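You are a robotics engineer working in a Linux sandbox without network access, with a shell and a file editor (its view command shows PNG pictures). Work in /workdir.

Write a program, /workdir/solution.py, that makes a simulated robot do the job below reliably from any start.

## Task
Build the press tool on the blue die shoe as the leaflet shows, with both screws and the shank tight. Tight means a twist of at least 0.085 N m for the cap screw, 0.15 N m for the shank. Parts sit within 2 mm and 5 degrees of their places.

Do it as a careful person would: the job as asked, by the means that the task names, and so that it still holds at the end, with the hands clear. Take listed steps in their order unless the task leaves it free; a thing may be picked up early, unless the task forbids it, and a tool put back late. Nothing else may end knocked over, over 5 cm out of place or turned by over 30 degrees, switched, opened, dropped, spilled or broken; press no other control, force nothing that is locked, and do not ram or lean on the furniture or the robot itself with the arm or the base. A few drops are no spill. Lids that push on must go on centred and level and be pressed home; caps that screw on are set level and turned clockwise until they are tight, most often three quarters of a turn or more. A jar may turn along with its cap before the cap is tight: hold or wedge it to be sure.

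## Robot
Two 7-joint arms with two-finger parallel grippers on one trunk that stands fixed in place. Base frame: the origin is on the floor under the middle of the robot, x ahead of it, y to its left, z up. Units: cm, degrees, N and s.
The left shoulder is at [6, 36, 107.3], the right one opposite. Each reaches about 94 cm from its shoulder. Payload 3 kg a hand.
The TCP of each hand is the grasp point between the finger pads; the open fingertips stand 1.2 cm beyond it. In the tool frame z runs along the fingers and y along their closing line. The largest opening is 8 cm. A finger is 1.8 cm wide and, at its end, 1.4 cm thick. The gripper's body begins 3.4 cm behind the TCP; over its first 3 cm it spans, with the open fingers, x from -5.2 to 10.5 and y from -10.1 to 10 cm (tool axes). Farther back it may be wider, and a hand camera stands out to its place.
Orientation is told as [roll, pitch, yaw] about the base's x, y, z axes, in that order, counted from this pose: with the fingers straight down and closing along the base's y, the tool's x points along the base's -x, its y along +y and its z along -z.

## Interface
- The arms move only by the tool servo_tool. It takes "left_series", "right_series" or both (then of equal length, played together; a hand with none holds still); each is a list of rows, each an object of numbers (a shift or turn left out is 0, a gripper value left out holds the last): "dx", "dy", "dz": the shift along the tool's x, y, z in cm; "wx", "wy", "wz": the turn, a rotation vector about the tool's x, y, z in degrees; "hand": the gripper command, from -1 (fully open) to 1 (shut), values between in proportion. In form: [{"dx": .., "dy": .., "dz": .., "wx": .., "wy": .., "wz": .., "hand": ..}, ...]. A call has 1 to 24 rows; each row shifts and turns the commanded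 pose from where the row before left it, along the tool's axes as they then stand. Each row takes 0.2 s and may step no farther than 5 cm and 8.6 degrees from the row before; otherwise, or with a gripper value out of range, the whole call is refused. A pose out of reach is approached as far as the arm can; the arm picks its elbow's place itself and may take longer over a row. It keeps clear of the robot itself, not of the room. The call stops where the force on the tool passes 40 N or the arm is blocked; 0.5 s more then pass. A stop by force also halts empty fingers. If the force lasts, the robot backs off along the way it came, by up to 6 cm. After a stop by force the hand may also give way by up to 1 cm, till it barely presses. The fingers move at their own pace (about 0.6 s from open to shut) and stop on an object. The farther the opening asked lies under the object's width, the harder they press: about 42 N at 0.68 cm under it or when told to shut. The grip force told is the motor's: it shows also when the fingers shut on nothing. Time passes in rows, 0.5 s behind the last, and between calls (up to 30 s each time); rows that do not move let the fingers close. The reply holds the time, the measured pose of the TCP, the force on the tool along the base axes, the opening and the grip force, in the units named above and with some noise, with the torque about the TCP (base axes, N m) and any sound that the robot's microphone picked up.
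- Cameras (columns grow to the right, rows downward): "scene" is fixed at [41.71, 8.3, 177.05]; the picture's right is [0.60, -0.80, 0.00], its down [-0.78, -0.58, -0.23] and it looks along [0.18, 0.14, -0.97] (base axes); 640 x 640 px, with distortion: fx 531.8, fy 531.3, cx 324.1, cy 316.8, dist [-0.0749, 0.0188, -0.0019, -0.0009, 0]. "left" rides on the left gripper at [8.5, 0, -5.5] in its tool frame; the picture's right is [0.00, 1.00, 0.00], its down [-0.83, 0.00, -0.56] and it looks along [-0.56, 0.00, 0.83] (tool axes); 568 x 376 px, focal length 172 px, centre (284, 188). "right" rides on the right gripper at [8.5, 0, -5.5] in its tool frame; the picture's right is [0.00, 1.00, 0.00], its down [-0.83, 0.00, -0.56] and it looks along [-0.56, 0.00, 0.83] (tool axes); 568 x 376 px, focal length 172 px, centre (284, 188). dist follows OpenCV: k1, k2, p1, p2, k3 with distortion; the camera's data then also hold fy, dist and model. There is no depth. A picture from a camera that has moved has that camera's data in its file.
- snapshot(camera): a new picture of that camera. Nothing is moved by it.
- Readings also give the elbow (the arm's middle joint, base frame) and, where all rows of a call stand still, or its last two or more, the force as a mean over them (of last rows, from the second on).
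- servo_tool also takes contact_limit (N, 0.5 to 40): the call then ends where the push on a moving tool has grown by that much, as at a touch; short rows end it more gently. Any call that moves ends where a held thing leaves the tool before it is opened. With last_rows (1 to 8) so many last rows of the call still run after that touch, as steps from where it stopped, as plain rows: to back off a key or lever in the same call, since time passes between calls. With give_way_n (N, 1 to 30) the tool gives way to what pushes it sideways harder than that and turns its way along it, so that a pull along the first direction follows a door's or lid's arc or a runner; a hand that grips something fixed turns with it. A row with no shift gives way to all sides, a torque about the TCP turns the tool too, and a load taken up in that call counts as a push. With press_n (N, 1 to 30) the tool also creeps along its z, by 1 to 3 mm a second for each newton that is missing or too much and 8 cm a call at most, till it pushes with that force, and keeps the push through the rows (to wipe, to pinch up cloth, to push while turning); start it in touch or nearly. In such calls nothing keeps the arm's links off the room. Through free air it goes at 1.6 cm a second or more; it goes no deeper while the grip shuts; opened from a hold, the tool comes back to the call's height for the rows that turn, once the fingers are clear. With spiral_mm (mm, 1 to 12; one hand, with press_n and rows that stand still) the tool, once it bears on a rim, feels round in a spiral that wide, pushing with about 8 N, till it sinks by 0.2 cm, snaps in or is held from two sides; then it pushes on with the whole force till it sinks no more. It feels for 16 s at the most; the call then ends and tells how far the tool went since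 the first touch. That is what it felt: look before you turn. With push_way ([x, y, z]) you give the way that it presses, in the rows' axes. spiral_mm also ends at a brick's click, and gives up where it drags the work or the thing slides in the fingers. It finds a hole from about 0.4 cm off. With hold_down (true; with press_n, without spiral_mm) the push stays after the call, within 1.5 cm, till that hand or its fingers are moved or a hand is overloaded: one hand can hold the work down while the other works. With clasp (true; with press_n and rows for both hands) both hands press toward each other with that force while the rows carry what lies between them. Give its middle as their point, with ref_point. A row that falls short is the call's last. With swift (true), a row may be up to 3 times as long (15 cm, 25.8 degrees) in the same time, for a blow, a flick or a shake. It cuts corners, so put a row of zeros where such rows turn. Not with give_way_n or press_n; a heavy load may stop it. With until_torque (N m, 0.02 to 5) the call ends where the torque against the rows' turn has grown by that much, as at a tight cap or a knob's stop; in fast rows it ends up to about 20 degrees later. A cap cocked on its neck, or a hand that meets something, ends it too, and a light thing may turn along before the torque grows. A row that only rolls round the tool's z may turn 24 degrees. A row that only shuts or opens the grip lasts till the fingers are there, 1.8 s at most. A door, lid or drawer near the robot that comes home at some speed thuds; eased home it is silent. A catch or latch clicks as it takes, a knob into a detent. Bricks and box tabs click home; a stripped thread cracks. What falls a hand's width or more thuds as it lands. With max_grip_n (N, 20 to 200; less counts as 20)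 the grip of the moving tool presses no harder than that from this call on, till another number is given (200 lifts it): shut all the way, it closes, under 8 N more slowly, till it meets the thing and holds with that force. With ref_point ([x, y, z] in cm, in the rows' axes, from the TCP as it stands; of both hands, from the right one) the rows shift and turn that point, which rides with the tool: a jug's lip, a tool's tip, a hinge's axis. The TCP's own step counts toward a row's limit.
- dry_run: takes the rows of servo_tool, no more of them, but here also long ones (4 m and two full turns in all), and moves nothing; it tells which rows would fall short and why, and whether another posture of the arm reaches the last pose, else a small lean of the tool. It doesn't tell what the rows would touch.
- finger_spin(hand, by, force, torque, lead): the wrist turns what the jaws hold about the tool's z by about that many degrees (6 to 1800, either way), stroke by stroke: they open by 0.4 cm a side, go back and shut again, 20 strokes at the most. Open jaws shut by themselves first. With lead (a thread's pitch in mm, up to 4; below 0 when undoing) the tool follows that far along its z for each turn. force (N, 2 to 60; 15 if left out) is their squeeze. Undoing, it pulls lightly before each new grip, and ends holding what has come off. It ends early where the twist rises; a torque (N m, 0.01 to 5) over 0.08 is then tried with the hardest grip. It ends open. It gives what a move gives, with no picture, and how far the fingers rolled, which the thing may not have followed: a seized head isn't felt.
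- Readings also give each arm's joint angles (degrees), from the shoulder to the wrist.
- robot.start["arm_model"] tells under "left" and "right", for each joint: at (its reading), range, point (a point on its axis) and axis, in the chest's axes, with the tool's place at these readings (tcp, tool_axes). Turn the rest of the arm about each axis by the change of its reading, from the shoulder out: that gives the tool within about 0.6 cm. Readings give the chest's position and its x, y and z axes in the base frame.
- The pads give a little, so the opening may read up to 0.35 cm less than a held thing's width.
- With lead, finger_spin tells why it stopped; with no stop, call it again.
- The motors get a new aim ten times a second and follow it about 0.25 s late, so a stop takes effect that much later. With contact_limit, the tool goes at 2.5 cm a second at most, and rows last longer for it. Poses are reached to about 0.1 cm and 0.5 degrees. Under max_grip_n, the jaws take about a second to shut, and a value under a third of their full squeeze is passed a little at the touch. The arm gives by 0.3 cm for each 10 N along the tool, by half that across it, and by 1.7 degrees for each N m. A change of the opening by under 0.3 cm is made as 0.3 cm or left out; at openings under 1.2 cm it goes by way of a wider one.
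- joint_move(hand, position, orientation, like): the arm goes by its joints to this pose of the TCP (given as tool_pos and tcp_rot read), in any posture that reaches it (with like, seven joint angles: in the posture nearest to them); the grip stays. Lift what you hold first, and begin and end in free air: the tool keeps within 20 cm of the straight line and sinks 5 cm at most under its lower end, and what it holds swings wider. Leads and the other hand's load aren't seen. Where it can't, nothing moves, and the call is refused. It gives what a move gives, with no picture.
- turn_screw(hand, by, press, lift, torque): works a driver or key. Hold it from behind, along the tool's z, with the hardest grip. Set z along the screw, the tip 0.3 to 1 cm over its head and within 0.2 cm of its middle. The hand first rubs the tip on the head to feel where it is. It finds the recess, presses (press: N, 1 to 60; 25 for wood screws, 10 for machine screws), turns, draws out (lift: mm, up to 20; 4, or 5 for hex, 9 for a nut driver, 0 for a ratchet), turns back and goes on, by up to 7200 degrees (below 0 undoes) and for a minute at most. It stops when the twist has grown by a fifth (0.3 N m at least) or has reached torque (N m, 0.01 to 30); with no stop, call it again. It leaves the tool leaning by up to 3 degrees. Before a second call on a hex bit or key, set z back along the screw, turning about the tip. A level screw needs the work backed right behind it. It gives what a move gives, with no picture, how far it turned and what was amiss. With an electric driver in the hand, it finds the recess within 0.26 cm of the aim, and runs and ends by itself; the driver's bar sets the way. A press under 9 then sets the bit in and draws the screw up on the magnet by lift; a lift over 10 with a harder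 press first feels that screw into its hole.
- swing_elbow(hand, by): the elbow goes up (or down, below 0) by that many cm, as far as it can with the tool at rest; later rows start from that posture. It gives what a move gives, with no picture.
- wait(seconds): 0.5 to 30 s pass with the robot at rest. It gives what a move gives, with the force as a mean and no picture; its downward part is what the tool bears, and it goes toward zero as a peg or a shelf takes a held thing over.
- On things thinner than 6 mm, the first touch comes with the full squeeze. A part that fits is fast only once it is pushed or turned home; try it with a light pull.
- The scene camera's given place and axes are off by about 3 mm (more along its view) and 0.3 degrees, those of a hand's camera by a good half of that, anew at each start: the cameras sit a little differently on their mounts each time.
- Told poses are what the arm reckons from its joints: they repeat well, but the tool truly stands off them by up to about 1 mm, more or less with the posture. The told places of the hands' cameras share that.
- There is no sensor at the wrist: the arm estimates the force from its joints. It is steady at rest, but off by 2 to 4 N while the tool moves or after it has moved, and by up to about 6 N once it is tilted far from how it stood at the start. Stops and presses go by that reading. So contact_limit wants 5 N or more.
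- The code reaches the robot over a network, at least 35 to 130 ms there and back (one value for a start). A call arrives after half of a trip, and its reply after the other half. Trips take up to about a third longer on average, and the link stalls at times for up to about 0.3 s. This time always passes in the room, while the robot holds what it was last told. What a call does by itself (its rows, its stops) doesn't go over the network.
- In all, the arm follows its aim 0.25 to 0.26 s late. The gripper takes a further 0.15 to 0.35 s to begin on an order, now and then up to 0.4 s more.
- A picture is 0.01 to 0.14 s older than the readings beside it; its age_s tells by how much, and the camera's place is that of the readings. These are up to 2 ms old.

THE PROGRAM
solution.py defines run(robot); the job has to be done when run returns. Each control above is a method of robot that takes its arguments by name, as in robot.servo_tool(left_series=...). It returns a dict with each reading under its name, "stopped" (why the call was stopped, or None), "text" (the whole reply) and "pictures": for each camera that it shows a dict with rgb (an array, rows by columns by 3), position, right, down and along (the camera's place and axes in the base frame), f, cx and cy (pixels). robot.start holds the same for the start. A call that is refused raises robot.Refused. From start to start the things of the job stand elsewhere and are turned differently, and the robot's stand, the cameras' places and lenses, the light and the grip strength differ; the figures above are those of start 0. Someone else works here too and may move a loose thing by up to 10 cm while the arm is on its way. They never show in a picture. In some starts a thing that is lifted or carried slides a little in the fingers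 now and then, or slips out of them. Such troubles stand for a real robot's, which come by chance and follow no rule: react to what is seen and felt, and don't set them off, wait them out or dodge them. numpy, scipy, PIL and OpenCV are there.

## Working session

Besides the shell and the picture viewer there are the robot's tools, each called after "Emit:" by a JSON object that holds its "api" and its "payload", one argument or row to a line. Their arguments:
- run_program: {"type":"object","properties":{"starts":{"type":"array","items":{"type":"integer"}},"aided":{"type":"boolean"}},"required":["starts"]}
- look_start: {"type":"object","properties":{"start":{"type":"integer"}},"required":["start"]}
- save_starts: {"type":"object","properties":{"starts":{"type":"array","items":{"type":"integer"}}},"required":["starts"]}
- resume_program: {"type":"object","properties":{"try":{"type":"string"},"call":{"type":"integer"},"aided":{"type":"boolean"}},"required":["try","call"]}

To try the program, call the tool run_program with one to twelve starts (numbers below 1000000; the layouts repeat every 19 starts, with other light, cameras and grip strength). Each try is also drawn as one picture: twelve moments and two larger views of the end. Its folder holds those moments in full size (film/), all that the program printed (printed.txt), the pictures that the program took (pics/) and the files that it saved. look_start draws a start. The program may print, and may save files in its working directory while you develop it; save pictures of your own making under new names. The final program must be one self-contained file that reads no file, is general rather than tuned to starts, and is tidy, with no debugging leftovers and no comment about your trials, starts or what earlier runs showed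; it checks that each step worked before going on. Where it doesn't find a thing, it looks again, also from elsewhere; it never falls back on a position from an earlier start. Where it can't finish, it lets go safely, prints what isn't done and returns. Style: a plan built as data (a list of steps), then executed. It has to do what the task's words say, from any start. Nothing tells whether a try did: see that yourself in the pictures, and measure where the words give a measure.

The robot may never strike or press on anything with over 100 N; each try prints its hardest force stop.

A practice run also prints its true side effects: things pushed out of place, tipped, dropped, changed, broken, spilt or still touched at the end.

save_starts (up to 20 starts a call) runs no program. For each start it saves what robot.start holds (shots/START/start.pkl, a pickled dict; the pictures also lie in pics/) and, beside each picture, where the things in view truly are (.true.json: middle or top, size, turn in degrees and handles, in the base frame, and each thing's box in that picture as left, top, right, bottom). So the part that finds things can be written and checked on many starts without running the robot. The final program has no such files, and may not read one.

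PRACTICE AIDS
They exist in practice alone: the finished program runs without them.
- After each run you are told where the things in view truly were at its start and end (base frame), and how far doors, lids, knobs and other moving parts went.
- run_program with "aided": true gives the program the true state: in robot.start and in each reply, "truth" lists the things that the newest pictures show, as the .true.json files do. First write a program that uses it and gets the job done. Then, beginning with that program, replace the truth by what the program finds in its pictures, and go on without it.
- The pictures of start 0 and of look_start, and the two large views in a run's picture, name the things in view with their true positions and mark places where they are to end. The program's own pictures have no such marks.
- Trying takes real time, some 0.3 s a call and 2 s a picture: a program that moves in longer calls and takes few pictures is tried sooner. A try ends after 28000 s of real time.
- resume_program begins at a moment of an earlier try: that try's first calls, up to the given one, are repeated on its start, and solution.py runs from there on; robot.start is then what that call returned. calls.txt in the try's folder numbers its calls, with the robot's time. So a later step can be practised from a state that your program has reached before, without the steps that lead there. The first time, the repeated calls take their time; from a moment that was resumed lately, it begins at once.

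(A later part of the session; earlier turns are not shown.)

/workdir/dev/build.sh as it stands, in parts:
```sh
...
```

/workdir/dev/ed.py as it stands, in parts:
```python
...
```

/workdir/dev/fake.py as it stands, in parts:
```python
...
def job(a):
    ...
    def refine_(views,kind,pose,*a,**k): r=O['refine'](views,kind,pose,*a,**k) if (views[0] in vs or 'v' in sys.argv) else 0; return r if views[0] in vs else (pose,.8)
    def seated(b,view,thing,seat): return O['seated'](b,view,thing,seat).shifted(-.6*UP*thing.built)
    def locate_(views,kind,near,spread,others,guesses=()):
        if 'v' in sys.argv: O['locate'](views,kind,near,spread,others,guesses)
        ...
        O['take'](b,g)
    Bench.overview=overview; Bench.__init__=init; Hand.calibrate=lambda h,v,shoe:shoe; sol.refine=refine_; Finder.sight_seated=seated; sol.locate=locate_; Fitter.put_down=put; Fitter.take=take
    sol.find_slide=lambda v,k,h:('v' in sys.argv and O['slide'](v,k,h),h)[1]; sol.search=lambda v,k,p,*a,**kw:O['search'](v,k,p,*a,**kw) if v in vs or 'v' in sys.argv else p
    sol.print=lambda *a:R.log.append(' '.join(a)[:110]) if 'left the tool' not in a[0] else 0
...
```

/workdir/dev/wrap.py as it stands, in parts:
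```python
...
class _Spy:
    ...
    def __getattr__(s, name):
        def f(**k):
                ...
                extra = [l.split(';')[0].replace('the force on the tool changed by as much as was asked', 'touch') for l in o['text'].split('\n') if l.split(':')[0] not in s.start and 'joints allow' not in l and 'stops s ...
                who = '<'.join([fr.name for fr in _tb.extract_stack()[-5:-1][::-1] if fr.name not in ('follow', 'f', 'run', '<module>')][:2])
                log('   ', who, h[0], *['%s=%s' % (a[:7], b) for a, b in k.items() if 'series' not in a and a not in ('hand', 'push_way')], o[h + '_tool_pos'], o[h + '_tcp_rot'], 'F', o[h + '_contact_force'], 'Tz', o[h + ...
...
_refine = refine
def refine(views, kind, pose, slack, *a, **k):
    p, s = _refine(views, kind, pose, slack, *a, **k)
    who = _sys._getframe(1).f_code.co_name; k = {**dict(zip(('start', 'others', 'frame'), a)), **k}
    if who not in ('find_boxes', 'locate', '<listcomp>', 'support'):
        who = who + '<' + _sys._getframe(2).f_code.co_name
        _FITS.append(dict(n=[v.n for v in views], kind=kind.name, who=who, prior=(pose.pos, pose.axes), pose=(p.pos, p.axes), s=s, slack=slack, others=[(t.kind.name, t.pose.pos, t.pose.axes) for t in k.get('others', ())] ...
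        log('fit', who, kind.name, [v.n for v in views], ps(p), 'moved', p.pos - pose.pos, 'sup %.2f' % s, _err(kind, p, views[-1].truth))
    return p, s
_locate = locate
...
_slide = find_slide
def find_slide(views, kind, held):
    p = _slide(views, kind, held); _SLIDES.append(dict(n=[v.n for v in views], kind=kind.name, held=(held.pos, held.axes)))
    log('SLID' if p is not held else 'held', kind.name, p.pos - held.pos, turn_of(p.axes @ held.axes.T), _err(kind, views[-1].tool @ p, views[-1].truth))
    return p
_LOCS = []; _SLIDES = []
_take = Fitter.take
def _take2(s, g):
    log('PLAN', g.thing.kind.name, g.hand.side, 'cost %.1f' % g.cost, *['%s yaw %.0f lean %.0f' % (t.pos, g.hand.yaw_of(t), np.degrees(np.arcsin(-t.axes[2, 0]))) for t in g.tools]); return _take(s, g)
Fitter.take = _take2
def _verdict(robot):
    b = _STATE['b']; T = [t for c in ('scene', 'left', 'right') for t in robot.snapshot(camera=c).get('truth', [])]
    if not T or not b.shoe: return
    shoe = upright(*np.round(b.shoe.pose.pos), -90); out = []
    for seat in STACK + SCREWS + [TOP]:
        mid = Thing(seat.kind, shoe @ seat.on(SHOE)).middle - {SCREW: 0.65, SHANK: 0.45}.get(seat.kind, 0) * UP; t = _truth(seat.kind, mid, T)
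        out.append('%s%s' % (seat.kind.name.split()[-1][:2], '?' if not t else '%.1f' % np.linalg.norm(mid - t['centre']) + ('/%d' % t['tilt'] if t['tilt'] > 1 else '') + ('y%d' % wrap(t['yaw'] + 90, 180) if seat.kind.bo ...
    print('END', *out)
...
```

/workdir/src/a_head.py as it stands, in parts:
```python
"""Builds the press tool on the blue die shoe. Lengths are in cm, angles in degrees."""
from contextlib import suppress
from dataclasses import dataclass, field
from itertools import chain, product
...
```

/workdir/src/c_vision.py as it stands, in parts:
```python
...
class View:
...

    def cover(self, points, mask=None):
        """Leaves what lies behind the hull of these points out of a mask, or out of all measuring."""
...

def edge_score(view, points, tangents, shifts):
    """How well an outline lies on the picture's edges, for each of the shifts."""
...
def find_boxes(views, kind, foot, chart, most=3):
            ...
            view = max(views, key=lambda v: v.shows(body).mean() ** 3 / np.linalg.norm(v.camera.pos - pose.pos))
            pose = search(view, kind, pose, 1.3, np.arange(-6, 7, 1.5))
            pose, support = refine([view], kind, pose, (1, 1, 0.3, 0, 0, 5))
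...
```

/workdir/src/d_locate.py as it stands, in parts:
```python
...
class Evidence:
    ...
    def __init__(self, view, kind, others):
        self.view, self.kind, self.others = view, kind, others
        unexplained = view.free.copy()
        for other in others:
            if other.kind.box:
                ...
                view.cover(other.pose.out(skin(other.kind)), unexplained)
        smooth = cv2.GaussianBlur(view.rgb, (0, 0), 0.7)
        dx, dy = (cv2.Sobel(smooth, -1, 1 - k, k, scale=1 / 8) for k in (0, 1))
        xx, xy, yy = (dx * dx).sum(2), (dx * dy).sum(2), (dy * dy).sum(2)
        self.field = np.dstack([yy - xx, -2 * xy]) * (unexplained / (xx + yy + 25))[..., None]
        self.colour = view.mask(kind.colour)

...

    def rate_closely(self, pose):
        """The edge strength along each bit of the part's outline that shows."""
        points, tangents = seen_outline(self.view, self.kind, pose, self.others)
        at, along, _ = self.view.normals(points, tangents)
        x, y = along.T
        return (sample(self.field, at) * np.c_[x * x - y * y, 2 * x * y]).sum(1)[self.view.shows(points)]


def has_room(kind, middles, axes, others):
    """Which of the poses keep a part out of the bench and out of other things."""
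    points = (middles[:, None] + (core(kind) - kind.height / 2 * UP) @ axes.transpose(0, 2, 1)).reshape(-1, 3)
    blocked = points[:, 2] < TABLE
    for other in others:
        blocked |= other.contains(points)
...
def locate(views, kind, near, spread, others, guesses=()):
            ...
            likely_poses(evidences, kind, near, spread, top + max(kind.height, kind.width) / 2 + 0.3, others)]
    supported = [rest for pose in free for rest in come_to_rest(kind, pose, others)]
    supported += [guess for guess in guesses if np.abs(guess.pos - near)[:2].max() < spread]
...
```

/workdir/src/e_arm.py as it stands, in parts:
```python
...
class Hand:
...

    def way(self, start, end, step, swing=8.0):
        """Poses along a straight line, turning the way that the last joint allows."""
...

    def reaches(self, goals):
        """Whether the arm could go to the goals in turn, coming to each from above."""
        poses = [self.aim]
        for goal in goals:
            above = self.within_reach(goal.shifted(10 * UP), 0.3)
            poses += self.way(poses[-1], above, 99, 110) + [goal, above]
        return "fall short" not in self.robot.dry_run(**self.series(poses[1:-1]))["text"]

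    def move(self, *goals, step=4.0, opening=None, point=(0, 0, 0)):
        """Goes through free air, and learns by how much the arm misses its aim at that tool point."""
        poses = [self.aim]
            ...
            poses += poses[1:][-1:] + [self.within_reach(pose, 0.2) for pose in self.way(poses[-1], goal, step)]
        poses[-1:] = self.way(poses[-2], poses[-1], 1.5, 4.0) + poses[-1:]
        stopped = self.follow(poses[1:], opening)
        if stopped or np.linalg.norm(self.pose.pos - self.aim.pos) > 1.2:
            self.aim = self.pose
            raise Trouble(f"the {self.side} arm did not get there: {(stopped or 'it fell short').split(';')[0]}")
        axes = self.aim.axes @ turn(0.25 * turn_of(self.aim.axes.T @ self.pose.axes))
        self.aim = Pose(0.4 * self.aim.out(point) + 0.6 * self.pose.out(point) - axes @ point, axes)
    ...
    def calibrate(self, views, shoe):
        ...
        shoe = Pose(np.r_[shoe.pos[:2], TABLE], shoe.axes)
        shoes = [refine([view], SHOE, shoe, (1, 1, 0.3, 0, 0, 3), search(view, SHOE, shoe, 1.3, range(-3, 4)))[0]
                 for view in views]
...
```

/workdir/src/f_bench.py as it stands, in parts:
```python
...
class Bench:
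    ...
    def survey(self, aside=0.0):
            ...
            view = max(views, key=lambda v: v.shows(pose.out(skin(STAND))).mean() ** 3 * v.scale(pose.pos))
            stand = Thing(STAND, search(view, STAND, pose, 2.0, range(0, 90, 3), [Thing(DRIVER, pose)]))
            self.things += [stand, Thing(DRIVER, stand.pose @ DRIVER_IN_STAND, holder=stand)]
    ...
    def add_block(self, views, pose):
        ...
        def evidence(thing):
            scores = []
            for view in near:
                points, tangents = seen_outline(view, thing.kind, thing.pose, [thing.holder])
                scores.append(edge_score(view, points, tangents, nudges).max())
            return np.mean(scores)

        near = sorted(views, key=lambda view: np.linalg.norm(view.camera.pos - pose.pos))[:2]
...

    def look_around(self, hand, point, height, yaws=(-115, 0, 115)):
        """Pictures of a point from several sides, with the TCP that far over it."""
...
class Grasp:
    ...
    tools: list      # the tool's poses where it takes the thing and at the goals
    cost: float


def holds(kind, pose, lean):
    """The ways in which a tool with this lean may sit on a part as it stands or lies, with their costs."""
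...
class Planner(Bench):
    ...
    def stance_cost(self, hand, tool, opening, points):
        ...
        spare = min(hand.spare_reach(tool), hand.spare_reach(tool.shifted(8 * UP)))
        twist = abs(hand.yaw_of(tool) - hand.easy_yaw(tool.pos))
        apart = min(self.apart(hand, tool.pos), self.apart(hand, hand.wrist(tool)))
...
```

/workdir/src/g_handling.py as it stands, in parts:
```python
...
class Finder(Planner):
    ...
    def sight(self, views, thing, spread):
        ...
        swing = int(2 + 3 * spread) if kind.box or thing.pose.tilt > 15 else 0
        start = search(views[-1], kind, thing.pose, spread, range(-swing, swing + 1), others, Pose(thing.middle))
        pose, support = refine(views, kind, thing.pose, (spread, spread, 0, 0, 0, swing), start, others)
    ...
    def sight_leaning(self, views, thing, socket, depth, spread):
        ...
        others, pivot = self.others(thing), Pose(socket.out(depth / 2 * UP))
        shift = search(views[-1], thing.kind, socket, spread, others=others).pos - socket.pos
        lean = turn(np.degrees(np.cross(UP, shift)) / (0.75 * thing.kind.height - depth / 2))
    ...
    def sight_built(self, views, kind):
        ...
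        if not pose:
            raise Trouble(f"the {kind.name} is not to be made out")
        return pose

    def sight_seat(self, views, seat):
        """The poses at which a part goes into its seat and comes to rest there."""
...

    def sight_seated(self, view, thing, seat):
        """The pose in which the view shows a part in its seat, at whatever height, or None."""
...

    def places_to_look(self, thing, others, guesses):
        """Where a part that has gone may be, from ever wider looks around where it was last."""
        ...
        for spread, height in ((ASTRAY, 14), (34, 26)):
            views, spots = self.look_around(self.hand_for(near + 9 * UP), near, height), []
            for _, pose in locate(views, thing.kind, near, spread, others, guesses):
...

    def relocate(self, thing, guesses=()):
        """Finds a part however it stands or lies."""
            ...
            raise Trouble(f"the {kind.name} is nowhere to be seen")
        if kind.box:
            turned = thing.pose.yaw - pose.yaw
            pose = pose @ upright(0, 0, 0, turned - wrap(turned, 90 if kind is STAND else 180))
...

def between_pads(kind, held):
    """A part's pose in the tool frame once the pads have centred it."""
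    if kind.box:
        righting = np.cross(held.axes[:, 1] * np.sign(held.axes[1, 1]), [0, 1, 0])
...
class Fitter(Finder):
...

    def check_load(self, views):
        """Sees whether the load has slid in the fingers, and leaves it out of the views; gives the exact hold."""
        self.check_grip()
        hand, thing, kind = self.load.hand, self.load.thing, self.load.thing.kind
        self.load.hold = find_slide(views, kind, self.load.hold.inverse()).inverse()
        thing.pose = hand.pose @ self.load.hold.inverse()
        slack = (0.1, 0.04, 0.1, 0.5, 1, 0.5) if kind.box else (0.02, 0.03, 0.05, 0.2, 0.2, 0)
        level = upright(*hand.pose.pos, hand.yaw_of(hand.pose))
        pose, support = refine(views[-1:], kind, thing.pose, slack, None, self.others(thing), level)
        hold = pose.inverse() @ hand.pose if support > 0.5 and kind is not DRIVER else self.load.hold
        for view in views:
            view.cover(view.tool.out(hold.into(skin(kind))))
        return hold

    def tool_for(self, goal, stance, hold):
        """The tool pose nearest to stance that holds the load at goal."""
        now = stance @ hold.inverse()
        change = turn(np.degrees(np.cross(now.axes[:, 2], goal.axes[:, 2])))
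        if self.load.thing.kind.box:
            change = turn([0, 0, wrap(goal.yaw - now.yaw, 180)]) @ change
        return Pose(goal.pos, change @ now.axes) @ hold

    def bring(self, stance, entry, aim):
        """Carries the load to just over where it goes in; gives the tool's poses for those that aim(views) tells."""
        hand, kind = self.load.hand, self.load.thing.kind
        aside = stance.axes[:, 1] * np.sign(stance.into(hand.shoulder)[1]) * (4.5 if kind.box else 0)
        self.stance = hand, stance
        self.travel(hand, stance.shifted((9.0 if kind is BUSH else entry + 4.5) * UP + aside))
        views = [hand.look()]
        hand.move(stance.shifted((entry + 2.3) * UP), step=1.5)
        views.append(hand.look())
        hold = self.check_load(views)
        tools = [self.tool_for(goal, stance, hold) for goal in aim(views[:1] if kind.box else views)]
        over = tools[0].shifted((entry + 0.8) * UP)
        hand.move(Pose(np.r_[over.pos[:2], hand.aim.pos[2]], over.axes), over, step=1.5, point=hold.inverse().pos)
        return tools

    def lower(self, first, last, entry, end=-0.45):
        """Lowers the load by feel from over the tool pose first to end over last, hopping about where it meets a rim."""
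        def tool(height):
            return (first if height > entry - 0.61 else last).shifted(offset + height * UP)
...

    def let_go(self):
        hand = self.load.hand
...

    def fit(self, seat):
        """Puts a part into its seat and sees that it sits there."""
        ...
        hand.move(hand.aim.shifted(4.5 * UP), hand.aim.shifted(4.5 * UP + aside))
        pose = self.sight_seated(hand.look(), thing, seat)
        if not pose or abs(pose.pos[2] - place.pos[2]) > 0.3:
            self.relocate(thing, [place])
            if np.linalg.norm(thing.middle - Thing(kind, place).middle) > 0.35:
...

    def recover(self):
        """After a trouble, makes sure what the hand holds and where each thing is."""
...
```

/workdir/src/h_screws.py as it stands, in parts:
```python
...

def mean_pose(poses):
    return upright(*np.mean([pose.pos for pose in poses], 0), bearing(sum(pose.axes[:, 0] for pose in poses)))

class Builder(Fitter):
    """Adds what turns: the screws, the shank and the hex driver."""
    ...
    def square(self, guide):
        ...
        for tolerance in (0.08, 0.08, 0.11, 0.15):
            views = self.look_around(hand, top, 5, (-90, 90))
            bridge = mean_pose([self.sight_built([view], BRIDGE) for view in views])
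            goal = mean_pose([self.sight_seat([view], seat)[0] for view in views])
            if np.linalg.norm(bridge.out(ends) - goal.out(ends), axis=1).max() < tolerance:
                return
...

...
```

View /tmp/o.png

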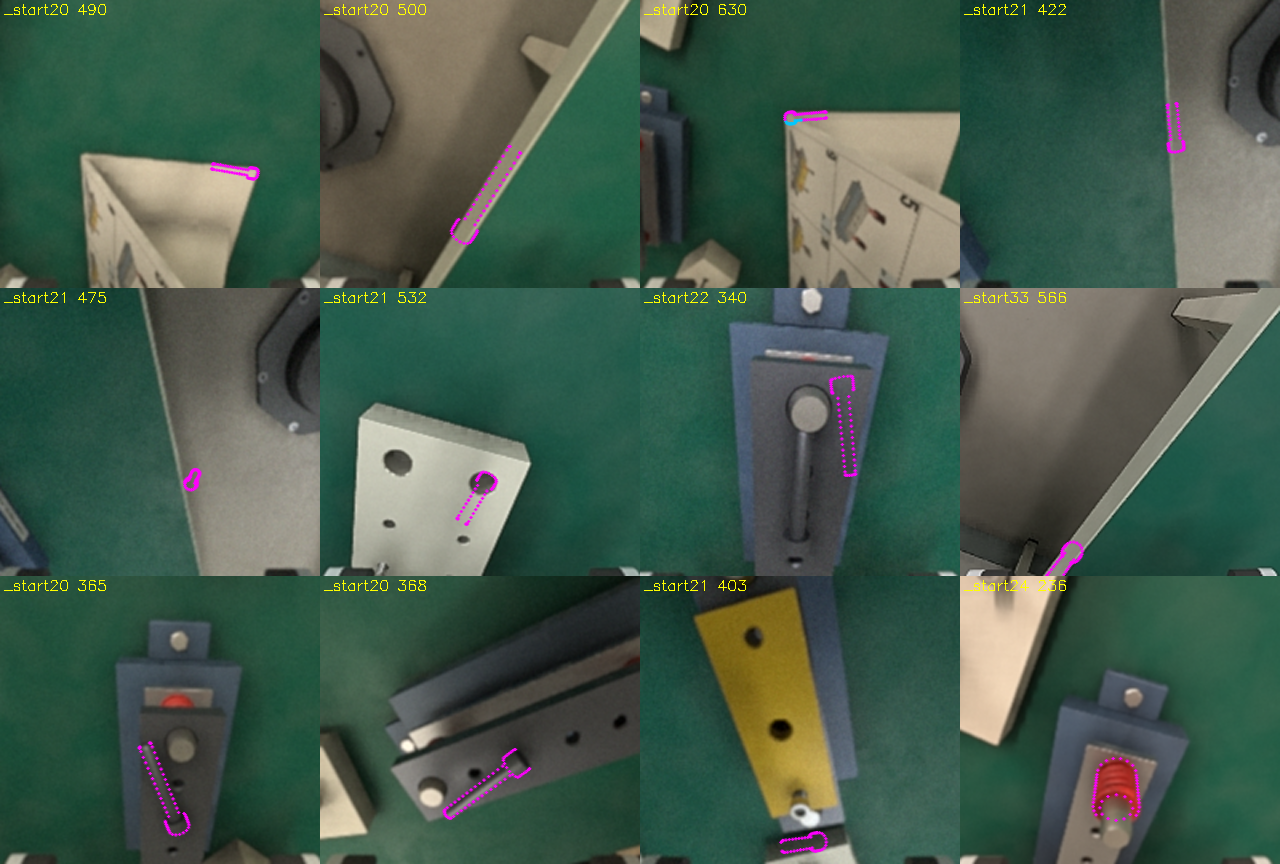

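```bash
cd /workdir && cat > dev/c_locate.py <<'E'
# caches locate candidates of runs 022 (close looks) and 020 (drops) in /tmp/cands.pkl
import os; os.environ['OMP_NUM_THREADS']=os.environ['OPENBLAS_NUM_THREADS']='1'
import sys,time; sys.path.insert(0,'/workdir/dev')
from drops import *
from multiprocessing import Pool
cv2.setNumThreads(1)
def pack(run,vs,kind,others,F,near,spread):
    T={(t['name'],tuple(t['centre'])):t for v in vs for t in v.truth if t['name'].endswith(kind.name)}.values()
    T=[t for t in T if all(np.linalg.norm(o.middle-t['centre'])>1 for o in others if o.kind is kind) and np.abs(near-t['centre'])[:2].max()<spread+1]
    return dict(run=run,n=[v.n for v in vs],kind=kind.name,others=[(t.kind.name,t.pose.pos,t.pose.axes,t.built) for t in others],F=[(s,p.pos,p.axes) for s,p in F],T=T,near=near,spread=spread)
def job(run):
    out=[]; extra=[]
    if run[:3]=='020':
        for e in drops(run):
            kind=e['kind']; vs=[view(e['d'],n) for n in e['views']]; c=np.array(e['truth']['centre'])
            sh=e['things'][0]; others=e['things']+[Thing(k,sh.pose@upright(*p),True) for k,p in SHOE_FIXINGS]+extra
            F=locate(vs,kind,c,3,others,[e['home']]); out.append(pack(run,vs,kind,others,F,c,3)); extra.append(Thing(kind,F[0][1]))
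    else:
        d=load(run)
        for e in d['locs']:
            if e['spread']==3 and not (run[-2:]=='24' and e['n'][0]>260):
                vs=[view(d,n) for n in e['n']]; kind=KINDS[e['kind']]; others=things(e['others'])
                out.append(pack(run,vs,kind,others,locate(vs,kind,e['near'],3,others,[Pose(*g) for g in e['guesses']]),e['near'],3))
    return out
if __name__=='__main__':
    runs=[r.split('/')[-1] for r in sorted(glob.glob('/workdir/runs/02[02]_*'))]
    pickle.dump(sum(Pool(2).map(job,runs,1),[]),open('/tmp/cands.pkl','wb'))
E
time python3 dev/c_locate.py
```

```text
real	3m22.126s
user	5m56.767s
sys	0m5.800s
```

```bash
cd /workdir && cat > dev/t_score.py <<'E'
import os; os.environ['OMP_NUM_THREADS']=os.environ['OPENBLAS_NUM_THREADS']='1'
import sys,time,functools; sys.path.insert(0,'/workdir/dev')
from show import *
np.set_printoptions(precision=2, suppress=True, linewidth=200)
load=functools.lru_cache(2)(load)
def oriented(v,kind,pose,others,c,blur=0.7):
    if not hasattr(v,'t'):
        smooth = cv2.GaussianBlur(np.sqrt(v.rgb+10)*20, (0, 0), blur)
        dx, dy = (cv2.Sobel(smooth, -1, 1 - k, k, scale=1 / 8) for k in (0, 1))
        v.t=np.dstack([(dx * dx).sum(2), (dx * dy).sum(2), (dy * dy).sum(2)])
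    points,tangents=seen_outline(v,kind,pose,others); k=v.shows(points) if len(points) else []
    if sum(k)<1: return np.zeros(0)
    at,along,across=v.normals(points[k],tangents[k]); x,y=along.T
    xx,xy,yy=np.moveaxis(sample(v.t,at+np.array([-.7,0,.7])[:,None,None]*across),-1,0)
    cos=((yy-xx)*(x*x-y*y)-4*xy*x*y)/(xx+yy+c)
    return cos.max(0)
rows=[]
for e in pickle.load(open('/tmp/cands.pkl','rb')):
    d=load(e['run']); vs=[view(d,n) for n in e['n']]; kind=KINDS[e['kind']]; others=things(e['others'])
    if kind.colour!='grey' and 'all' not in sys.argv: continue
    e['M']=[];e['ok']=[]
    for s,pos,ax in e['F']:
        p=Pose(pos,ax); err=min([np.linalg.norm(Thing(kind,p).middle-t['centre']) for t in e['T']]+[99]); e['ok'].append(err)
        m={'old':s}
        for c in (2,6,20):
            S=[oriented(v,kind,p,others,c) for v in vs]; A=np.concatenate(S)
            m['mean%d'%c]=A.sum()/(len(A)+3); m['pow%d'%c]=(A.clip(0)**3).sum()/(len(A)+3); m['frac%d'%c]=(A>.5).sum()/(len(A)+3)
        e['M'].append(m)
    rows.append(e)
for key in rows[0]['M'][0]:
    P={'020':[],'022':[]};N=[];wr=0
    for e in rows:
        ok=np.array(e['ok']); m=np.array([m[key] for m in e['M']])
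        if (ok<.3).any(): P[e['run'][:3]].append(m[ok<.3].max()); wr+=ok[m.argmax()]>.5
        if (ok>2).any() and e['run'][:3]=='022': N.append(m[ok>2].max())
    print('%-7s'%key,'020:',np.percentile(P['020'],[0,5,25,50]),'022:',np.sort(P['022']),'false:',np.percentile(N,[50,90,97,100]),'wrong',wr)
print(len(P['020']),len(N),[(e['run'],e['n'][0],round(min(e['ok']),1)) for e in rows if .3<=min(e['ok'])<99])
E
time python3 dev/t_score.py all
```

```text
old     020: [0.41 0.69 0.95 1.05] 022: [0.28 0.31 0.34 0.36 0.41 0.5  0.5  0.52 0.55 0.55 0.55 0.56 0.67 0.67 0.81 0.89 1.1 ] false: [0.6  0.69 0.71 0.8 ] wrong 11
mean2   020: [0.32 0.62 0.82 0.87] 022: [0.26 0.55 0.55 0.61 0.62 0.63 0.65 0.65 0.66 0.69 0.69 0.69 0.71 0.75 0.9  0.9  0.91] false: [0.47 0.58 0.63 0.73] wrong 10
pow2    020: [0.2  0.48 0.71 0.76] 022: [0.29 0.38 0.43 0.45 0.45 0.47 0.54 0.56 0.56 0.57 0.58 0.58 0.59 0.63 0.79 0.81 0.82] false: [0.41 0.52 0.59 0.64] wrong 8
frac2   020: [0.41 0.71 0.9  0.93] 022: [0.47 0.66 0.69 0.71 0.72 0.74 0.74 0.75 0.75 0.76 0.77 0.78 0.79 0.82 0.94 0.95 0.96] false: [0.59 0.69 0.74 0.79] wrong 9
mean6   020: [0.3  0.62 0.81 0.87] 022: [0.25 0.52 0.55 0.6  0.6  0.61 0.64 0.64 0.65 0.66 0.66 0.66 0.71 0.74 0.89 0.9  0.9 ] false: [0.44 0.55 0.6  0.72] wrong 9
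pow6    020: [0.18 0.47 0.69 0.75] 022: [0.25 0.37 0.39 0.42 0.44 0.47 0.5  0.51 0.52 0.52 0.54 0.56 0.58 0.61 0.77 0.79 0.81] false: [0.38 0.47 0.57 0.62] wrong 8
frac6   020: [0.4  0.71 0.9  0.93] 022: [0.41 0.64 0.66 0.7  0.71 0.73 0.74 0.74 0.74 0.74 0.76 0.77 0.79 0.81 0.94 0.95 0.96] false: [0.54 0.68 0.7  0.77] wrong 8
mean20  020: [0.27 0.59 0.8  0.85] 022: [0.22 0.45 0.53 0.55 0.58 0.58 0.6  0.6  0.6  0.6  0.63 0.64 0.7  0.72 0.86 0.88 0.89] false: [0.41 0.52 0.55 0.67] wrong 9
pow20   020: [0.15 0.4  0.66 0.72] 022: [0.19 0.3  0.34 0.38 0.41 0.41 0.42 0.42 0.42 0.44 0.46 0.49 0.56 0.56 0.71 0.76 0.77] false: [0.35 0.43 0.5  0.58] wrong 9
frac20  020: [0.33 0.69 0.88 0.92] 022: [0.33 0.54 0.63 0.64 0.68 0.69 0.69 0.7  0.71 0.71 0.72 0.74 0.77 0.77 0.94 0.95 0.96] false: [0.5  0.62 0.68 0.76] wrong 8
69 82 [('020_start15', 177, np.float64(0.3)), ('020_start16', 165, np.float64(4.2)), ('020_start17', 34, np.float64(0.7))]
real	0m37.491s
user	0m36.703s
sys	0m0.422s
```

```bash
cd /workdir && python3 - <<'E'
import sys; sys.path.insert(0,'dev')
from ed import *
sub('src/d_locate.py',
'''        smooth = cv2.GaussianBlur(view.rgb, (0, 0), 0.7)
''','''        smooth = cv2.GaussianBlur(20 * np.sqrt(view.rgb + 10), (0, 0), 0.7)
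''',
'''        self.field = np.dstack([yy - xx, -2 * xy]) * (unexplained / (xx + yy + 25))[..., None]
''','''        self.edges = np.dstack([yy - xx, -2 * xy]) / (xx + yy + 6)[..., None]
        self.field = np.dstack([yy - xx, -2 * xy]) * (unexplained / (xx + yy + 25))[..., None]
''')
cut('src/d_locate.py','    def rate_closely','\n\ndef has_room','''    def rate_closely(self, pose):
        """How well an edge runs along each bit of the part's outline that shows."""
        points, tangents = seen_outline(self.view, self.kind, pose, self.others)
        at, along, across = self.view.normals(points, tangents)
        x, y = along.T
        edges = sample(self.edges, np.array([at + step * across for step in (-0.7, 0, 0.7)]))
        return (edges * np.c_[x * x - y * y, 2 * x * y]).sum(2).max(0)[self.view.shows(points)]

    def fits(self, colour, points, things):
        """Which of the points have the colour or are hidden by one of the things."""
        return np.any([sample(self.view.mask(colour), self.view.project(points)) > 0.5]
                      + [thing.hides(points, self.view.camera.pos, 0.4) for thing in things], 0)
''')
cut('src/d_locate.py','    supported = [rest for pose in free','\n\ndef find_slide','''    at_rest = [(0.06, rest) for pose in free for rest in come_to_rest(kind, pose, others)]
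    at_rest += [(0.15, guess) for guess in guesses if np.abs(guess.pos - near)[:2].max() < spread]
    found = []
    for credit, pose in [(0, pose) for pose in free] + at_rest:
        if credit:
            pose = refine(views, kind, pose, (0.2, 0.2, 0, 0, 0, 5 * bool(kind.box or pose.tilt)), others=others)[0]
        thing = Thing(kind, pose)
        around = arc((*thing.middle[:2], TABLE), max(kind.height, kind.width, *kind.box) / 2 + 1, 24)[0]
        edges = np.concatenate([evidence.rate_closely(pose) for evidence in evidences])
        coloured = np.any([evidence.fits(kind.colour, pose.out(core(kind)), others) for evidence in evidences], 0)
        on_bench = np.any([evidence.fits("green", around, others + [thing]) for evidence in evidences], 0)
        found.append((credit + edges.sum() / (len(edges) + 5) - 0.4 * np.mean(~coloured) - 0.4 * np.mean(~on_bench), pose))
    return sorted(found, key=lambda entry: -entry[0])
''')
E
dev/build.sh dev/wrap.py; cat > dev/t_score.py <<'E'
import sys; sys.path.insert(0,'/workdir/dev')
from show import *
np.set_printoptions(precision=2, suppress=True, linewidth=200)
P={'020':[],'022':[]};N=[]
for e in pickle.load(open('/tmp/cands.pkl','rb')):
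    kind=KINDS[e['kind']]; F=[(s,Thing(kind,Pose(p,a))) for s,p,a in e['F']]
    ok=np.array([min([np.linalg.norm(f.middle-t['centre']) for t in e['T']]+[99]) for _,f in F]); m=np.array([s for s,_ in F])
    tag='%s:%d %s'%(e['run'],e['n'][0],kind.name)
    if ok[0]<.4: P[e['run'][:3]].append(m[0])
    if ok[0]<99 and (ok[0]>=.4 or m[0]<.65): print('  ',tag,'best %.2f err %.1f tilt %.0f'%(m[0],ok[0],F[0][1].pose.tilt),'| true cand %.2f err %.1f'%(m[ok.argmin()],ok.min()),[(t['centre'][2],t['tilt']) for t in e['T']])
    if (ok>2).any(): N.append((round(m[ok>2].max(),2),tag))
print('020',len(P['020']),np.percentile(P['020'],[0,5,25,50]),'022',np.sort(P['022'])); print('false',np.percentile([n[0] for n in N],[50,90]),*['%.2f %s;'%n for n in sorted(N)[-8:]])
E
time python3 dev/c_locate.py && python3 dev/t_score.py
```

```text
   020_start11:223 cap screw best 0.60 err 1.2 tilt 162 | true cand 0.44 err 0.1 [(76.8, 9)]
   020_start15:177 punch best 0.77 err 0.4 tilt 129 | true cand 0.61 err 0.3 [(76.0, 124)]
   020_start15:210 cap screw best 0.61 err 0.4 tilt 106 | true cand 0.43 err 0.1 [(74.4, 84)]
   020_start15:225 cap screw best 0.64 err 0.1 tilt 0 | true cand 0.64 err 0.1 [(76.8, 10)]
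   020_start16:165 punch best 0.76 err 5.9 tilt 86 | true cand 0.55 err 4.6 [(77.9, 105)]
   020_start17:34 guide pillar best 0.88 err 1.7 tilt 107 | true cand 0.34 err 0.9 [(74.7, 90)]
   020_start17:150 punch best 0.76 err 0.4 tilt 86 | true cand 0.67 err 0.1 [(74.9, 97)]
   022_start20:324 punch best 0.66 err 6.6 tilt 103 | true cand 0.60 err 0.2 [(83.2, 87)]
   022_start20:343 punch best 0.59 err 0.4 tilt 86 | true cand 0.57 err 0.3 [(83.2, 87)]
   022_start20:352 punch best 0.56 err 0.3 tilt 86 | true cand 0.56 err 0.3 [(83.2, 87)]
   022_start20:362 punch best 0.62 err 6.3 tilt 114 | true cand 0.48 err 0.3 [(83.2, 87)]
   022_start20:606 punch best 0.68 err 6.4 tilt 104 | true cand 0.60 err 0.1 [(83.2, 87), (83.2, 87)]
   022_start21:443 cap screw best 0.63 err 0.1 tilt 0 | true cand 0.63 err 0.1 [(84.2, 0)]
   022_start22:337 punch best 0.71 err 6.8 tilt 98 | true cand 0.66 err 0.1 [(83.2, 87)]
   022_start22:621 punch best 0.53 err 0.4 tilt 28 | true cand 0.23 err 0.2 [(84.9, 27)]
020 66 [0.64 0.72 0.87 0.92] 022 [0.53 0.56 0.59 0.63 0.67 0.69 0.71 0.73 0.75 0.79 0.94 1.03 1.03]
false [0.41 0.62] 0.66 020_start12:49 guide pillar; 0.66 022_start20:324 punch; 0.66 022_start22:357 punch; 0.68 022_start20:606 punch; 0.71 022_start22:337 punch; 0.76 020_start16:165 punch; 0.81 020_start16:150 punch; 0.88 020_start17:34 guide pillar;
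real	3m25.143s
user	6m2.564s
sys	0m6.696s
```

```bash
cd /workdir && python3 - <<'E'
import sys; sys.path.insert(0,'dev')
from ed import *
sub('src/d_locate.py',
'''        unexplained = view.free.copy()
''','''        self.unexplained = unexplained = view.free.copy()
''',
'''.sum(2).max(0)[self.view.shows(points)]''','''.sum(2).max(0)[sample(self.unexplained, at) > 0]''',
'outline that shows."""\n        points, tangents = seen_outline(self.view','outline that shows, off the known edges."""\n        points, tangents = seen_outline(self.view')
sub('src/a_head.py','from contextlib','import re\nfrom contextlib')
cut('src/e_arm.py','    def reaches','    def move','''    def reaches(self, goals):
        """Whether the arm would get to the last goal by way of the others, coming to each from above."""
        poses = [self.aim]
        for goal in goals:
            poses += [self.within_reach(pose, 2) for pose in self.way(poses[-1], goal.shifted(10 * UP), 99, 55)]
            poses.append(goal)
        verdict = self.robot.dry_run(**self.series(poses[1:]))["text"]
        return not re.search(rf"short: row [\\d, ]*\\b{len(poses) - 1}\\b", verdict)

''')
E
dev/build.sh dev/wrap.py; python3 dev/c_locate.py && python3 dev/t_score.py
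```

```text
   020_start11:208 cap screw best 0.69 err 0.4 tilt 112 | true cand 0.67 err 0.0 [(77.0, 84)]
   020_start11:223 cap screw best 0.60 err 1.2 tilt 162 | true cand 0.44 err 0.1 [(76.8, 9)]
   020_start15:177 punch best 0.77 err 0.4 tilt 129 | true cand 0.73 err 0.3 [(76.0, 124)]
   020_start15:210 cap screw best 0.61 err 0.4 tilt 106 | true cand 0.43 err 0.1 [(74.4, 84)]
   020_start15:225 cap screw best 0.64 err 0.1 tilt 0 | true cand 0.64 err 0.1 [(76.8, 10)]
   020_start16:165 punch best 0.76 err 5.9 tilt 86 | true cand 0.56 err 4.6 [(77.9, 105)]
   020_start17:34 guide pillar best 0.88 err 1.7 tilt 107 | true cand 0.34 err 0.9 [(74.7, 90)]
   020_start17:150 punch best 0.76 err 0.4 tilt 86 | true cand 0.67 err 0.1 [(74.9, 97)]
   022_start20:324 punch best 0.69 err 6.6 tilt 103 | true cand 0.56 err 0.2 [(83.2, 87)]
   022_start20:343 punch best 0.64 err 0.4 tilt 86 | true cand 0.59 err 0.3 [(83.2, 87)]
   022_start20:352 punch best 0.73 err 0.6 tilt 93 | true cand 0.67 err 0.3 [(83.2, 87)]
   022_start20:362 punch best 0.68 err 6.3 tilt 114 | true cand 0.34 err 0.3 [(83.2, 87)]
   022_start20:400 punch best 0.65 err 0.6 tilt 86 | true cand 0.64 err 0.1 [(83.2, 87)]
   022_start20:606 punch best 0.73 err 0.4 tilt 86 | true cand 0.59 err 0.1 [(83.2, 87), (83.2, 87)]
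   022_start22:337 punch best 0.70 err 6.8 tilt 98 | true cand 0.61 err 0.1 [(83.2, 87)]
020 65 [0.64 0.74 0.88 0.93] 022 [0.64 0.68 0.72 0.75 0.75 0.77 0.8  0.81 0.94 1.   1.01]
false [0.42 0.63] 0.66 020_start18:199 shank; 0.68 022_start20:362 punch; 0.68 022_start20:606 punch; 0.69 022_start20:324 punch; 0.70 022_start22:337 punch; 0.76 020_start16:165 punch; 0.82 020_start16:150 punch; 0.88 020_start17:34 guide pillar;
```

```bash
cd /workdir && python3 - <<'E'
import sys; sys.path.insert(0,'dev')
from ed import *
sub('src/a_head.py','from dataclasses','from copy import copy\nfrom dataclasses')
sub('src/c_vision.py',
'''    def cover(self''','''    def from_tool(self):
        """The same view, in the tool frame."""
        view = copy(self)
        view.camera = self.tool.inverse() @ self.camera
        return view

    def cover(self''',
'search(view, kind, pose, 1.3','search([view], kind, pose, 1.3')
cut('src/c_vision.py','def edge_score','def refine','''def edge_score(views, kind, pose, shifts, others=()):
    """How well a part's outline lies on the pictures' edges, for each of the shifts."""
    scores = [np.full((len(shifts), 6), 0.25)]
    for view in views:
        points, tangents = seen_outline(view, kind, pose, others)
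        smooth = cv2.GaussianBlur(view.rgb, (0, 0), 0.8)
        pixels = view.project(points[None] + shifts[:, None])
        across = view.normals(points, tangents)[2].astype(np.float32)
        slope = sum(sample(cv2.Sobel(smooth, -1, 1 - k, k, scale=1 / 8), pixels) * across[None, :, k, None]
                    for k in (0, 1))
        strength = np.linalg.norm(slope, axis=2)
        scores.append(np.where(sample(view.free, pixels, cv2.INTER_NEAREST), strength / (strength + 7), 0.25))
    return np.hstack(scores).mean(1)


def search(views, kind, pose, spread, turns=(0,), others=()):
    """Lays the part's outline on the pictures' edges, by level shifts and by turns about its middle."""
    middle = Pose(Thing(kind, pose).middle)
    steps = np.linspace(-spread, spread, 2 * int(np.clip(spread * views[0].scale(middle.pos) / 1.2, 2, 16)) + 1)
    shifts = np.stack(np.meshgrid(steps, steps, [0.0]), -1).reshape(-1, 3)
    trials = [middle @ upright(0, 0, 0, angle) @ middle.inverse() @ pose for angle in turns]
    scores = np.array([edge_score(views, kind, trial, shifts, others) for trial in trials])
    return trials[scores.max(1).argmax()].shifted(shifts[scores.max(0).argmax()])


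''')
cut('src/d_locate.py','def find_slide',None,'''def find_slide(views, kind, held, down):
    """A part's pose, all in the tool frame: held, unless all the views show plainly that it has slid."""
    def support(pose):
        return refine(views, kind, pose, (0.03, 0.03, 0.03, 0.3, 0.3, 0), frame=upright(0, 0, 0))[1]

    sideways, swings = (np.arange(-2.4, 2.5, 0.15), range(-24, 25, 2)) if kind.box else ([0], range(-24, 25))
    aside, drop, swing = map(np.ravel, np.meshgrid(sideways, np.arange(-0.9, 2.4, 0.1), swings))
    swings = Rotation.from_rotvec(np.outer(swing, [0, 1, 0]), degrees=True).as_matrix()
    middles = swings @ held.out(kind.height / 2 * UP) + np.c_[aside, drop] @ [np.cross([0, 1, 0], down), down]
    axes = swings @ held.axes
    scores = np.min([Evidence(view, kind, ()).rate(middles, axes, 1.0, 1) for view in views], 0)
    change = np.linalg.norm([2 * aside, drop, swing / 2], axis=0)
    best = np.argmax(scores - 0.02 * change)
    slid = Pose(middles[best] - kind.height / 2 * axes[best, :, 2], axes[best])
    find_slide.info = (aside[best], drop[best], swing[best], scores[best], scores[change < 0.15].max(), support(slid), support(held))
    return slid if scores[best] > scores[change < 0.15].max() + 0.05 and support(slid) > support(held) + 0.05 else held
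''')
sub('src/e_arm.py',
'search(view, SHOE','search([view], SHOE',
'''    def way(self''','''    def wound(self, tool):
        """How far the last joint is from the middle of its range."""
        return self.yaw_of(tool) - self.easy_yaw(tool.pos)

    def way(self''',
'''        stopped = self.follow(poses[1:], opening)
        if stopped or np.linalg.norm(self.pose.pos - self.aim.pos) > 1.2:
            self.aim = self.pose
            raise Trouble(f"the {self.side} arm did not get there: {(stopped or 'it fell short').split(';')[0]}")
''','''        self.glide(poses[1:], opening)
''',
'''    def reaches''','''    def glide(self, poses, opening=None):
        """Follows poses that lie in free air."""
        stopped = self.follow(poses + poses[-1:], opening)
        if stopped or np.linalg.norm(self.pose.pos - self.aim.pos) > 1.2:
            self.aim = self.pose
            raise Trouble(f"the {self.side} arm did not get there: {(stopped or 'it fell short').split(';')[0]}")

    def reaches''',
'1.5, 4.0) + poses[-1:]','1.5, 4.0)')
sub('src/f_bench.py','search(view, STAND','search([view], STAND',
'''            scores = []
            for view in near:
                points, tangents = seen_outline(view, thing.kind, thing.pose, [thing.holder])
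                scores.append(edge_score(view, points, tangents, nudges).max())
            return np.mean(scores)
''','''            return sum(edge_score([view], thing.kind, thing.pose, nudges, [thing.holder]).max() for view in near)
''',
'twist = abs(hand.yaw_of(tool) - hand.easy_yaw(tool.pos))','twist = abs(hand.wound(tool))',
'''    cost: float

''','''    cost: float
    misses: int = 0  # how often the thing has met a rim since

''')
cut('src/f_bench.py','    def look_around','\n\n# -----','''    def look_around(self, hand, tool, turns=(-90, 90)):
        """Pictures from the tool pose, or as near over it as there is room, with the wrist at each of the turns."""
        turns = sorted(turns, reverse=bool(hand.wound(hand.aim) > 0))
        tool = tool @ upright(0, 0, 0, hand.wound(tool) - turns[0])
        tool.pos[2] = max(tool.pos[2], self.headroom(hand, hand.roll(tool, turns[0] - turns[-1])))
        self.travel(hand, hand.within_reach(tool, 0.45), WIDEST)
        views = [hand.look()]
        for angle in -np.diff(turns):
            hand.glide(hand.roll(hand.aim, angle, 18))
            views.append(hand.look())
        for view, sheet in product(views, map(leaflet_skin, self.leaflets)):
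            if view.shows(sheet).any():
                view.cover(sheet[view.camera.into(sheet)[:, 2] > 0.3])
        return views

    def look_down(self, point):
        """Pictures from three sides, with the TCP of a hand at the point."""
        hand = self.hand_for(point)
        return self.look_around(hand, hand.within_reach(Pose(point, FINGERS_DOWN), 1.0), (-115, 0, 115))
''')
sub('src/g_handling.py',
'search(views[-1], kind, thing.pose, spread, range(-swing, swing + 1), others, Pose(thing.middle))','search(views, kind, thing.pose, spread, range(-swing, swing + 1), others)',
'search(views[-1], thing.kind','search(views, thing.kind',
'''            raise Trouble(f"the {kind.name} is not to be made out")
''','''            raise Trouble(f"the {kind.name} is not to be made out")
        if kind is not SHOE:
            self.shift(self.built(kind)[0], pose)
''',
'self.look_around(self.hand_for(near + 9 * UP), near, height)','self.look_down(near + height * UP)')
cut('src/g_handling.py','    def sight_seated','    def places_to_look','''    def sight_seated(self, hand, thing, seat, sunk=0.0):
        """Looks whether a part is down in its seat, or that far lower, and notes its pose if it is."""
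        kind, others, guide = thing.kind, self.others(thing), SHOE if seat.guide is PILLAR else seat.guide
        views = self.look_around(hand, Pose(thing.pose.out((kind.height + 3) * UP), FINGERS_DOWN))
        place = (self.sight_built(views, guide) @ seat.on(guide)).shifted(-sunk * UP)
        if kind is PILLAR:
            return bool(self.sight_leaning(views, thing, place, 1.9, 0.15))
        shifts = np.array(list(product((-0.08, 0, 0.08), (-0.08, 0, 0.08), np.arange(0, 1.0, 0.1))))
        scores = edge_score(views, kind, place, shifts, others) - 0.05 * shifts[:, 2]
        slack = (0.1, 0.1, 0.3, 0, 0, 2) if kind.box else (0.03, 0.03, 0.3, 0, 0, 0)
        pose, support = refine(views, kind, place, slack, place.shifted(shifts[scores.argmax()]), others, place)
        if support < 0.4 or pose.pos[2] > place.pos[2] + 0.3:
            return False
        thing.pose = Pose(np.r_[pose.pos[:2], place.pos[2]], pose.axes)
        return True

''')
cut('src/g_handling.py','    def relocate','        if kind.box:\n            turned','''    def relocate(self, thing):
        """Finds a part however it stands or lies."""
        kind, sockets, score, pose = thing.kind, self.sockets(thing), 0, None
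        others, guesses = [other for other in self.things if other is not thing], [thing.pose, *sockets]
        for spot in self.places_to_look(thing, others, guesses):
            best = locate(self.look_down(spot + 6 * UP), kind, spot, NEARBY, others, guesses)[0]
            score, pose = best if best[0] > score else (score, pose)
            if score > 0.72:
                break
        if score < 0.58:
            thing.handled = self.surveyed = False
            raise Trouble(f"the {kind.name} is nowhere to be seen")
''')
cut('src/g_handling.py','HOPS = ','\n\ndef between_pads','''# Where to aim after each miss, along the tool's x and y.
HOPS = 0.14 * np.array([(0, 0, 0), (0, 0, 0), (1, 0, 0), (-1, 0, 0), (0, 1, 0), (0, -1, 0)])
''')
cut('src/g_handling.py','    def check_load','    def let_go','''    def check_load(self, views):
        """Sees how the load sits in the fingers, and leaves it out of the views."""
        self.check_grip()
        load, kind = self.load, self.load.thing.kind
        close, level = [view.from_tool() for view in views], Pose(np.zeros(3), self.stance[1].axes.T)
        level = level @ upright(0, 0, 0, load.hand.yaw_of(self.stance[1]))
        held = find_slide(close, kind, load.hold.inverse(), -level.axes[:, 2])
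        drop, swing = (0.02, 3) if load.misses else (0.1, 1 if kind.box else 0.2)
        slack = (0.1, 0.04, drop, 0.5, swing, 0.5) if kind.box else (0.02, 0.03, drop, 0.2, swing, 0)
        exact, support = refine(close, kind, held, slack, frame=level)
        load.hold = (exact if support > 0.5 and kind is not DRIVER else held).inverse()
        for view in views:
            view.cover(view.tool.out(load.hold.into(skin(kind))))

    def tool_for(self, goal, stance):
        """The tool pose nearest to stance that holds the load at goal."""
        now = stance @ self.load.hold.inverse()
        change = turn(np.degrees(np.cross(now.axes[:, 2], goal.axes[:, 2])))
        if self.load.thing.kind.box:
            change = turn([0, 0, wrap(goal.yaw - now.yaw, 180)]) @ change
        return Pose(goal.pos, change @ now.axes) @ self.load.hold

    def bring(self, stance, entry, aim):
        """Carries the load to just over where it goes in; gives the tool's poses for those that aim(views) tells."""
        hand, hop = self.load.hand, stance.axes @ HOPS[self.load.misses % len(HOPS)] * [1, 1, 0]
        self.stance = hand, stance
        views = self.look_around(hand, stance.shifted((entry + 2.3) * UP))
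        self.check_load(views)
        tools = [self.tool_for(goal, stance).shifted(hop) for goal in aim(views)]
        self.travel(hand, tools[0].shifted((entry + 1.6) * UP))
        for height in (1.2, 0.9, 0.65, 0.4):
            hand.move(tools[0].shifted((entry + height) * UP), point=self.load.hold.inverse().pos)
        return tools

    def lower(self, first, last, entry, end=-0.45):
        """Lowers the load by feel: softly into its hole at the tool pose first, and on to end over last."""
        def short():
            self.check_grip()
            return hand.pose.pos[2] - last.pos[2]

        hand = self.load.hand
        touched = entry and hand.feel(first.shifted((entry - 0.65) * UP), limit=6, step=0.12)
        if touched and short() > max(entry - 0.4, 0.28):
            self.load.misses += 1
            hand.back_off(2 * UP)
            raise Trouble(f"the {self.load.thing.kind.name} does not go in")
        for hop in HOPS if entry else HOPS[:1]:
            hand.feel(last.shifted(hop + end * UP))
            if short() < max(end, 0) + 0.3:
                return
            hand.follow([hand.aim.shifted(0.4 * UP)] * 2 + [last.shifted(hop + (short() + 0.3) * UP)])

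''')
cut('src/g_handling.py','    def fit(self','    def recover','''    def insert(self, seat):
        """Takes a part and lowers it into its seat; gives the hand and the part."""
        place = self.shoe.pose @ seat.on(SHOE)
        for _ in range(4):
            things = self.to_hand(seat.kind)
            if found := self.fetch(things, [place.shifted(lift * UP) for lift in seat.lifts]):
                break
            self.set_aside(self.load.thing if self.load else things[0])
            self.recover()
        else:
            raise Trouble(f"no grip is found for the {seat.kind.name}")
        hand, thing, lift = self.load.hand, self.load.thing, found[0].pos - place.pos
        first, last = self.bring(found[1].shifted(-lift), seat.entry, lambda views: self.sight_seat(views, seat))
        self.lower(first, last, seat.entry, lift[2] if lift[2] > 0.5 else -0.45)
        if seat.kind.box:
            hand.settle(last)
        self.let_go()
        thing.pose, self.stance = place, None
        return hand, thing

    def fit(self, seat):
        """Has a part put into its seat, unless a search has found one there, and sees that it sits."""
        home = Thing(seat.kind, self.shoe.pose @ seat.on(SHOE))
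        thing = min(self.to_hand(seat.kind), key=lambda part: np.linalg.norm(part.middle - home.middle))
        if self.load or (np.abs(thing.middle - home.middle) > (0.5, 0.5, 0.3)).any():
            hand, thing = self.insert(seat)
            if not self.sight_seated(hand, thing, seat):
                raise Trouble(f"the {seat.kind.name} is not seen in its place")
        else:
            thing.pose = home.pose
        thing.built, thing.doubt = True, 0
        thing.holder = self.built(seat.guide)[0] if seat.guide in (PUNCH_PLATE, BRIDGE) and not seat.kind.box else None

''')
sub('src/h_screws.py',
'self.look_around(hand, top, 5, (-90, 90))','self.look_around(hand, Pose(top + 5 * UP, FINGERS_DOWN))',
'''            bridge = mean_pose([self.sight_built([view], BRIDGE) for view in views])
            goal = mean_pose([self.sight_seat([view], seat)[0] for view in views])
''','''            bridge, goal = self.sight_built(views, BRIDGE), self.sight_seat(views, seat)[0]
''',
'''        pose = self.sight_seated(hand.look(), thing, seat)
        if not pose or pose.pos[2] > home.pos[2] + 0.25:
''','''        if not self.sight_seated(hand, thing, seat, way):
''',
'''has not gone down")
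        thing.pose = home
''','''has not gone down")
''',
'''        home = self.built(BRIDGE)[0].pose @ upright(seat.x, 0, BRIDGE.height - kind.drums[-1][0])
        for _ in range(int((thing.pose.pos - home.pos)[2] / PITCH''','''        way = LEVEL[kind] + kind.drums[-1][0] - LEVEL[BRIDGE] - BRIDGE.height
        for _ in range(int(way / PITCH''',
'''        for hop in HOPS[:1] + HOPS[:7]:
            tools = self.swing_range(socket(thing)) or self.load.tools[-1:]
            tool = self.bring(tools[0], SOCKET_DEPTH, aim)[0].shifted(0.75 * hop)
            self.stance, pivot = None, thing.pose.pos + 0.75 * hop
''','''        for self.load.misses in range(len(HOPS)):
            tools = self.swing_range(socket(thing)) or self.load.tools[-1:]
            tool = self.bring(tools[0], SOCKET_DEPTH, aim)[0]
            self.stance, pivot = None, tool.out(self.load.hold.inverse().pos)
''',
'hand.feel(tool.shifted(0.7 * UP), tool.shifted(-0.3','hand.feel(tool.shifted(0.6 * UP), tool.shifted(-0.3')
cut('src/h_screws.py','def mean_pose','class Builder','')
sub('dev/wrap.py',
'''def find_slide(views, kind, held):
    p = _slide(views, kind, held); _SLIDES.append(dict(n=[v.n for v in views], kind=kind.name, held=(held.pos, held.axes)))''','''def find_slide(views, kind, held, down):
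    p = _slide(views, kind, held, down); _SLIDES.append(dict(n=[v.n for v in views], kind=kind.name, held=(held.pos, held.axes), down=down))''',
'''    if who not in ('find_boxes', 'locate', '<listcomp>', 'support'):
''','''    r = p
    if who == 'check_load': p, pose = views[-1].tool @ p, views[-1].tool @ pose
    if who not in ('find_boxes', 'locate', '<listcomp>', 'support'):
''',
'''views[-1].truth))
    return p, s''','''views[-1].truth))
    return r, s''',
'_LOCS = []; _SLIDES = []','''_LOCS = []; _SLIDES = []
_move = Hand.move
def _move2(s, *goals, **k):
    _move(s, *goals, **k)
    if 'point' in k: _STATE['goal'] = goals[-1], k['point']; _LOG[-1] += ' MISS %s' % (s.pose.out(k['point']) - goals[-1].out(k['point']))[:2]
Hand.move = _move2
_feel = Hand.feel
def _feel2(s, *goals, **k):
    r = _feel(s, *goals, **k)
    if k.get('limit') == 6: g, pt = _STATE['goal']; _LOG[-1] += ' INMISS %s' % (s.pose.out(pt) - g.out(pt))[:2]
    return r
Hand.feel = _feel2''',
"[-5:-1][::-1] if fr.name not in ('follow',","[-8:-1][::-1] if fr.name not in ('glide', '_move2', '_feel2', 'follow',")
sub('dev/fake.py',
"    def seated(b,view,thing,seat): return O['seated'](b,view,thing,seat).shifted(-.6*UP*thing.built)\n","",
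" Finder.sight_seated=seated;","",
"lambda v,k,h:('v' in sys.argv and O['slide'](v,k,h),h)[1]","lambda v,k,h,d:('v' in sys.argv and O['slide'](v,k,h,d),h)[1]",
"if v in vs or 'v' in sys.argv else p","if v[0] in vs else ('v' in sys.argv and O['search'](v,k,p,*a,**kw),p)[1]")
E
dev/build.sh dev/wrap.py; python3 dev/fake.py 0,14 0 0 v | cut -c1-200
```

```text
layout 0 ok drops 0 calls 480 23s
  put hex driver [ 81.2 -21.1  74.5] tilt 0
layout 14 ok drops 0 calls 516 26s
  take die bush right cost 20.4 lean [-34, -34]
  put die bush [63.7  9.3 74. ] tilt 0
  take die spring left cost 9.9 lean [26, 26]
  put die spring [63.7 17.2 74. ] tilt 0
  take die bush left cost 3.0 lean [0, 0]
  take die bush left cost 9.8 lean [8, 8]
  take stripper plate right cost 13.4 lean [14, 14]
  take die spring left cost 2.8 lean [0, 0]
  take hex driver right cost 14.3 lean [26, 26, 26]
  put hex driver [ 90.8 -19.9  74.5] tilt 0
```

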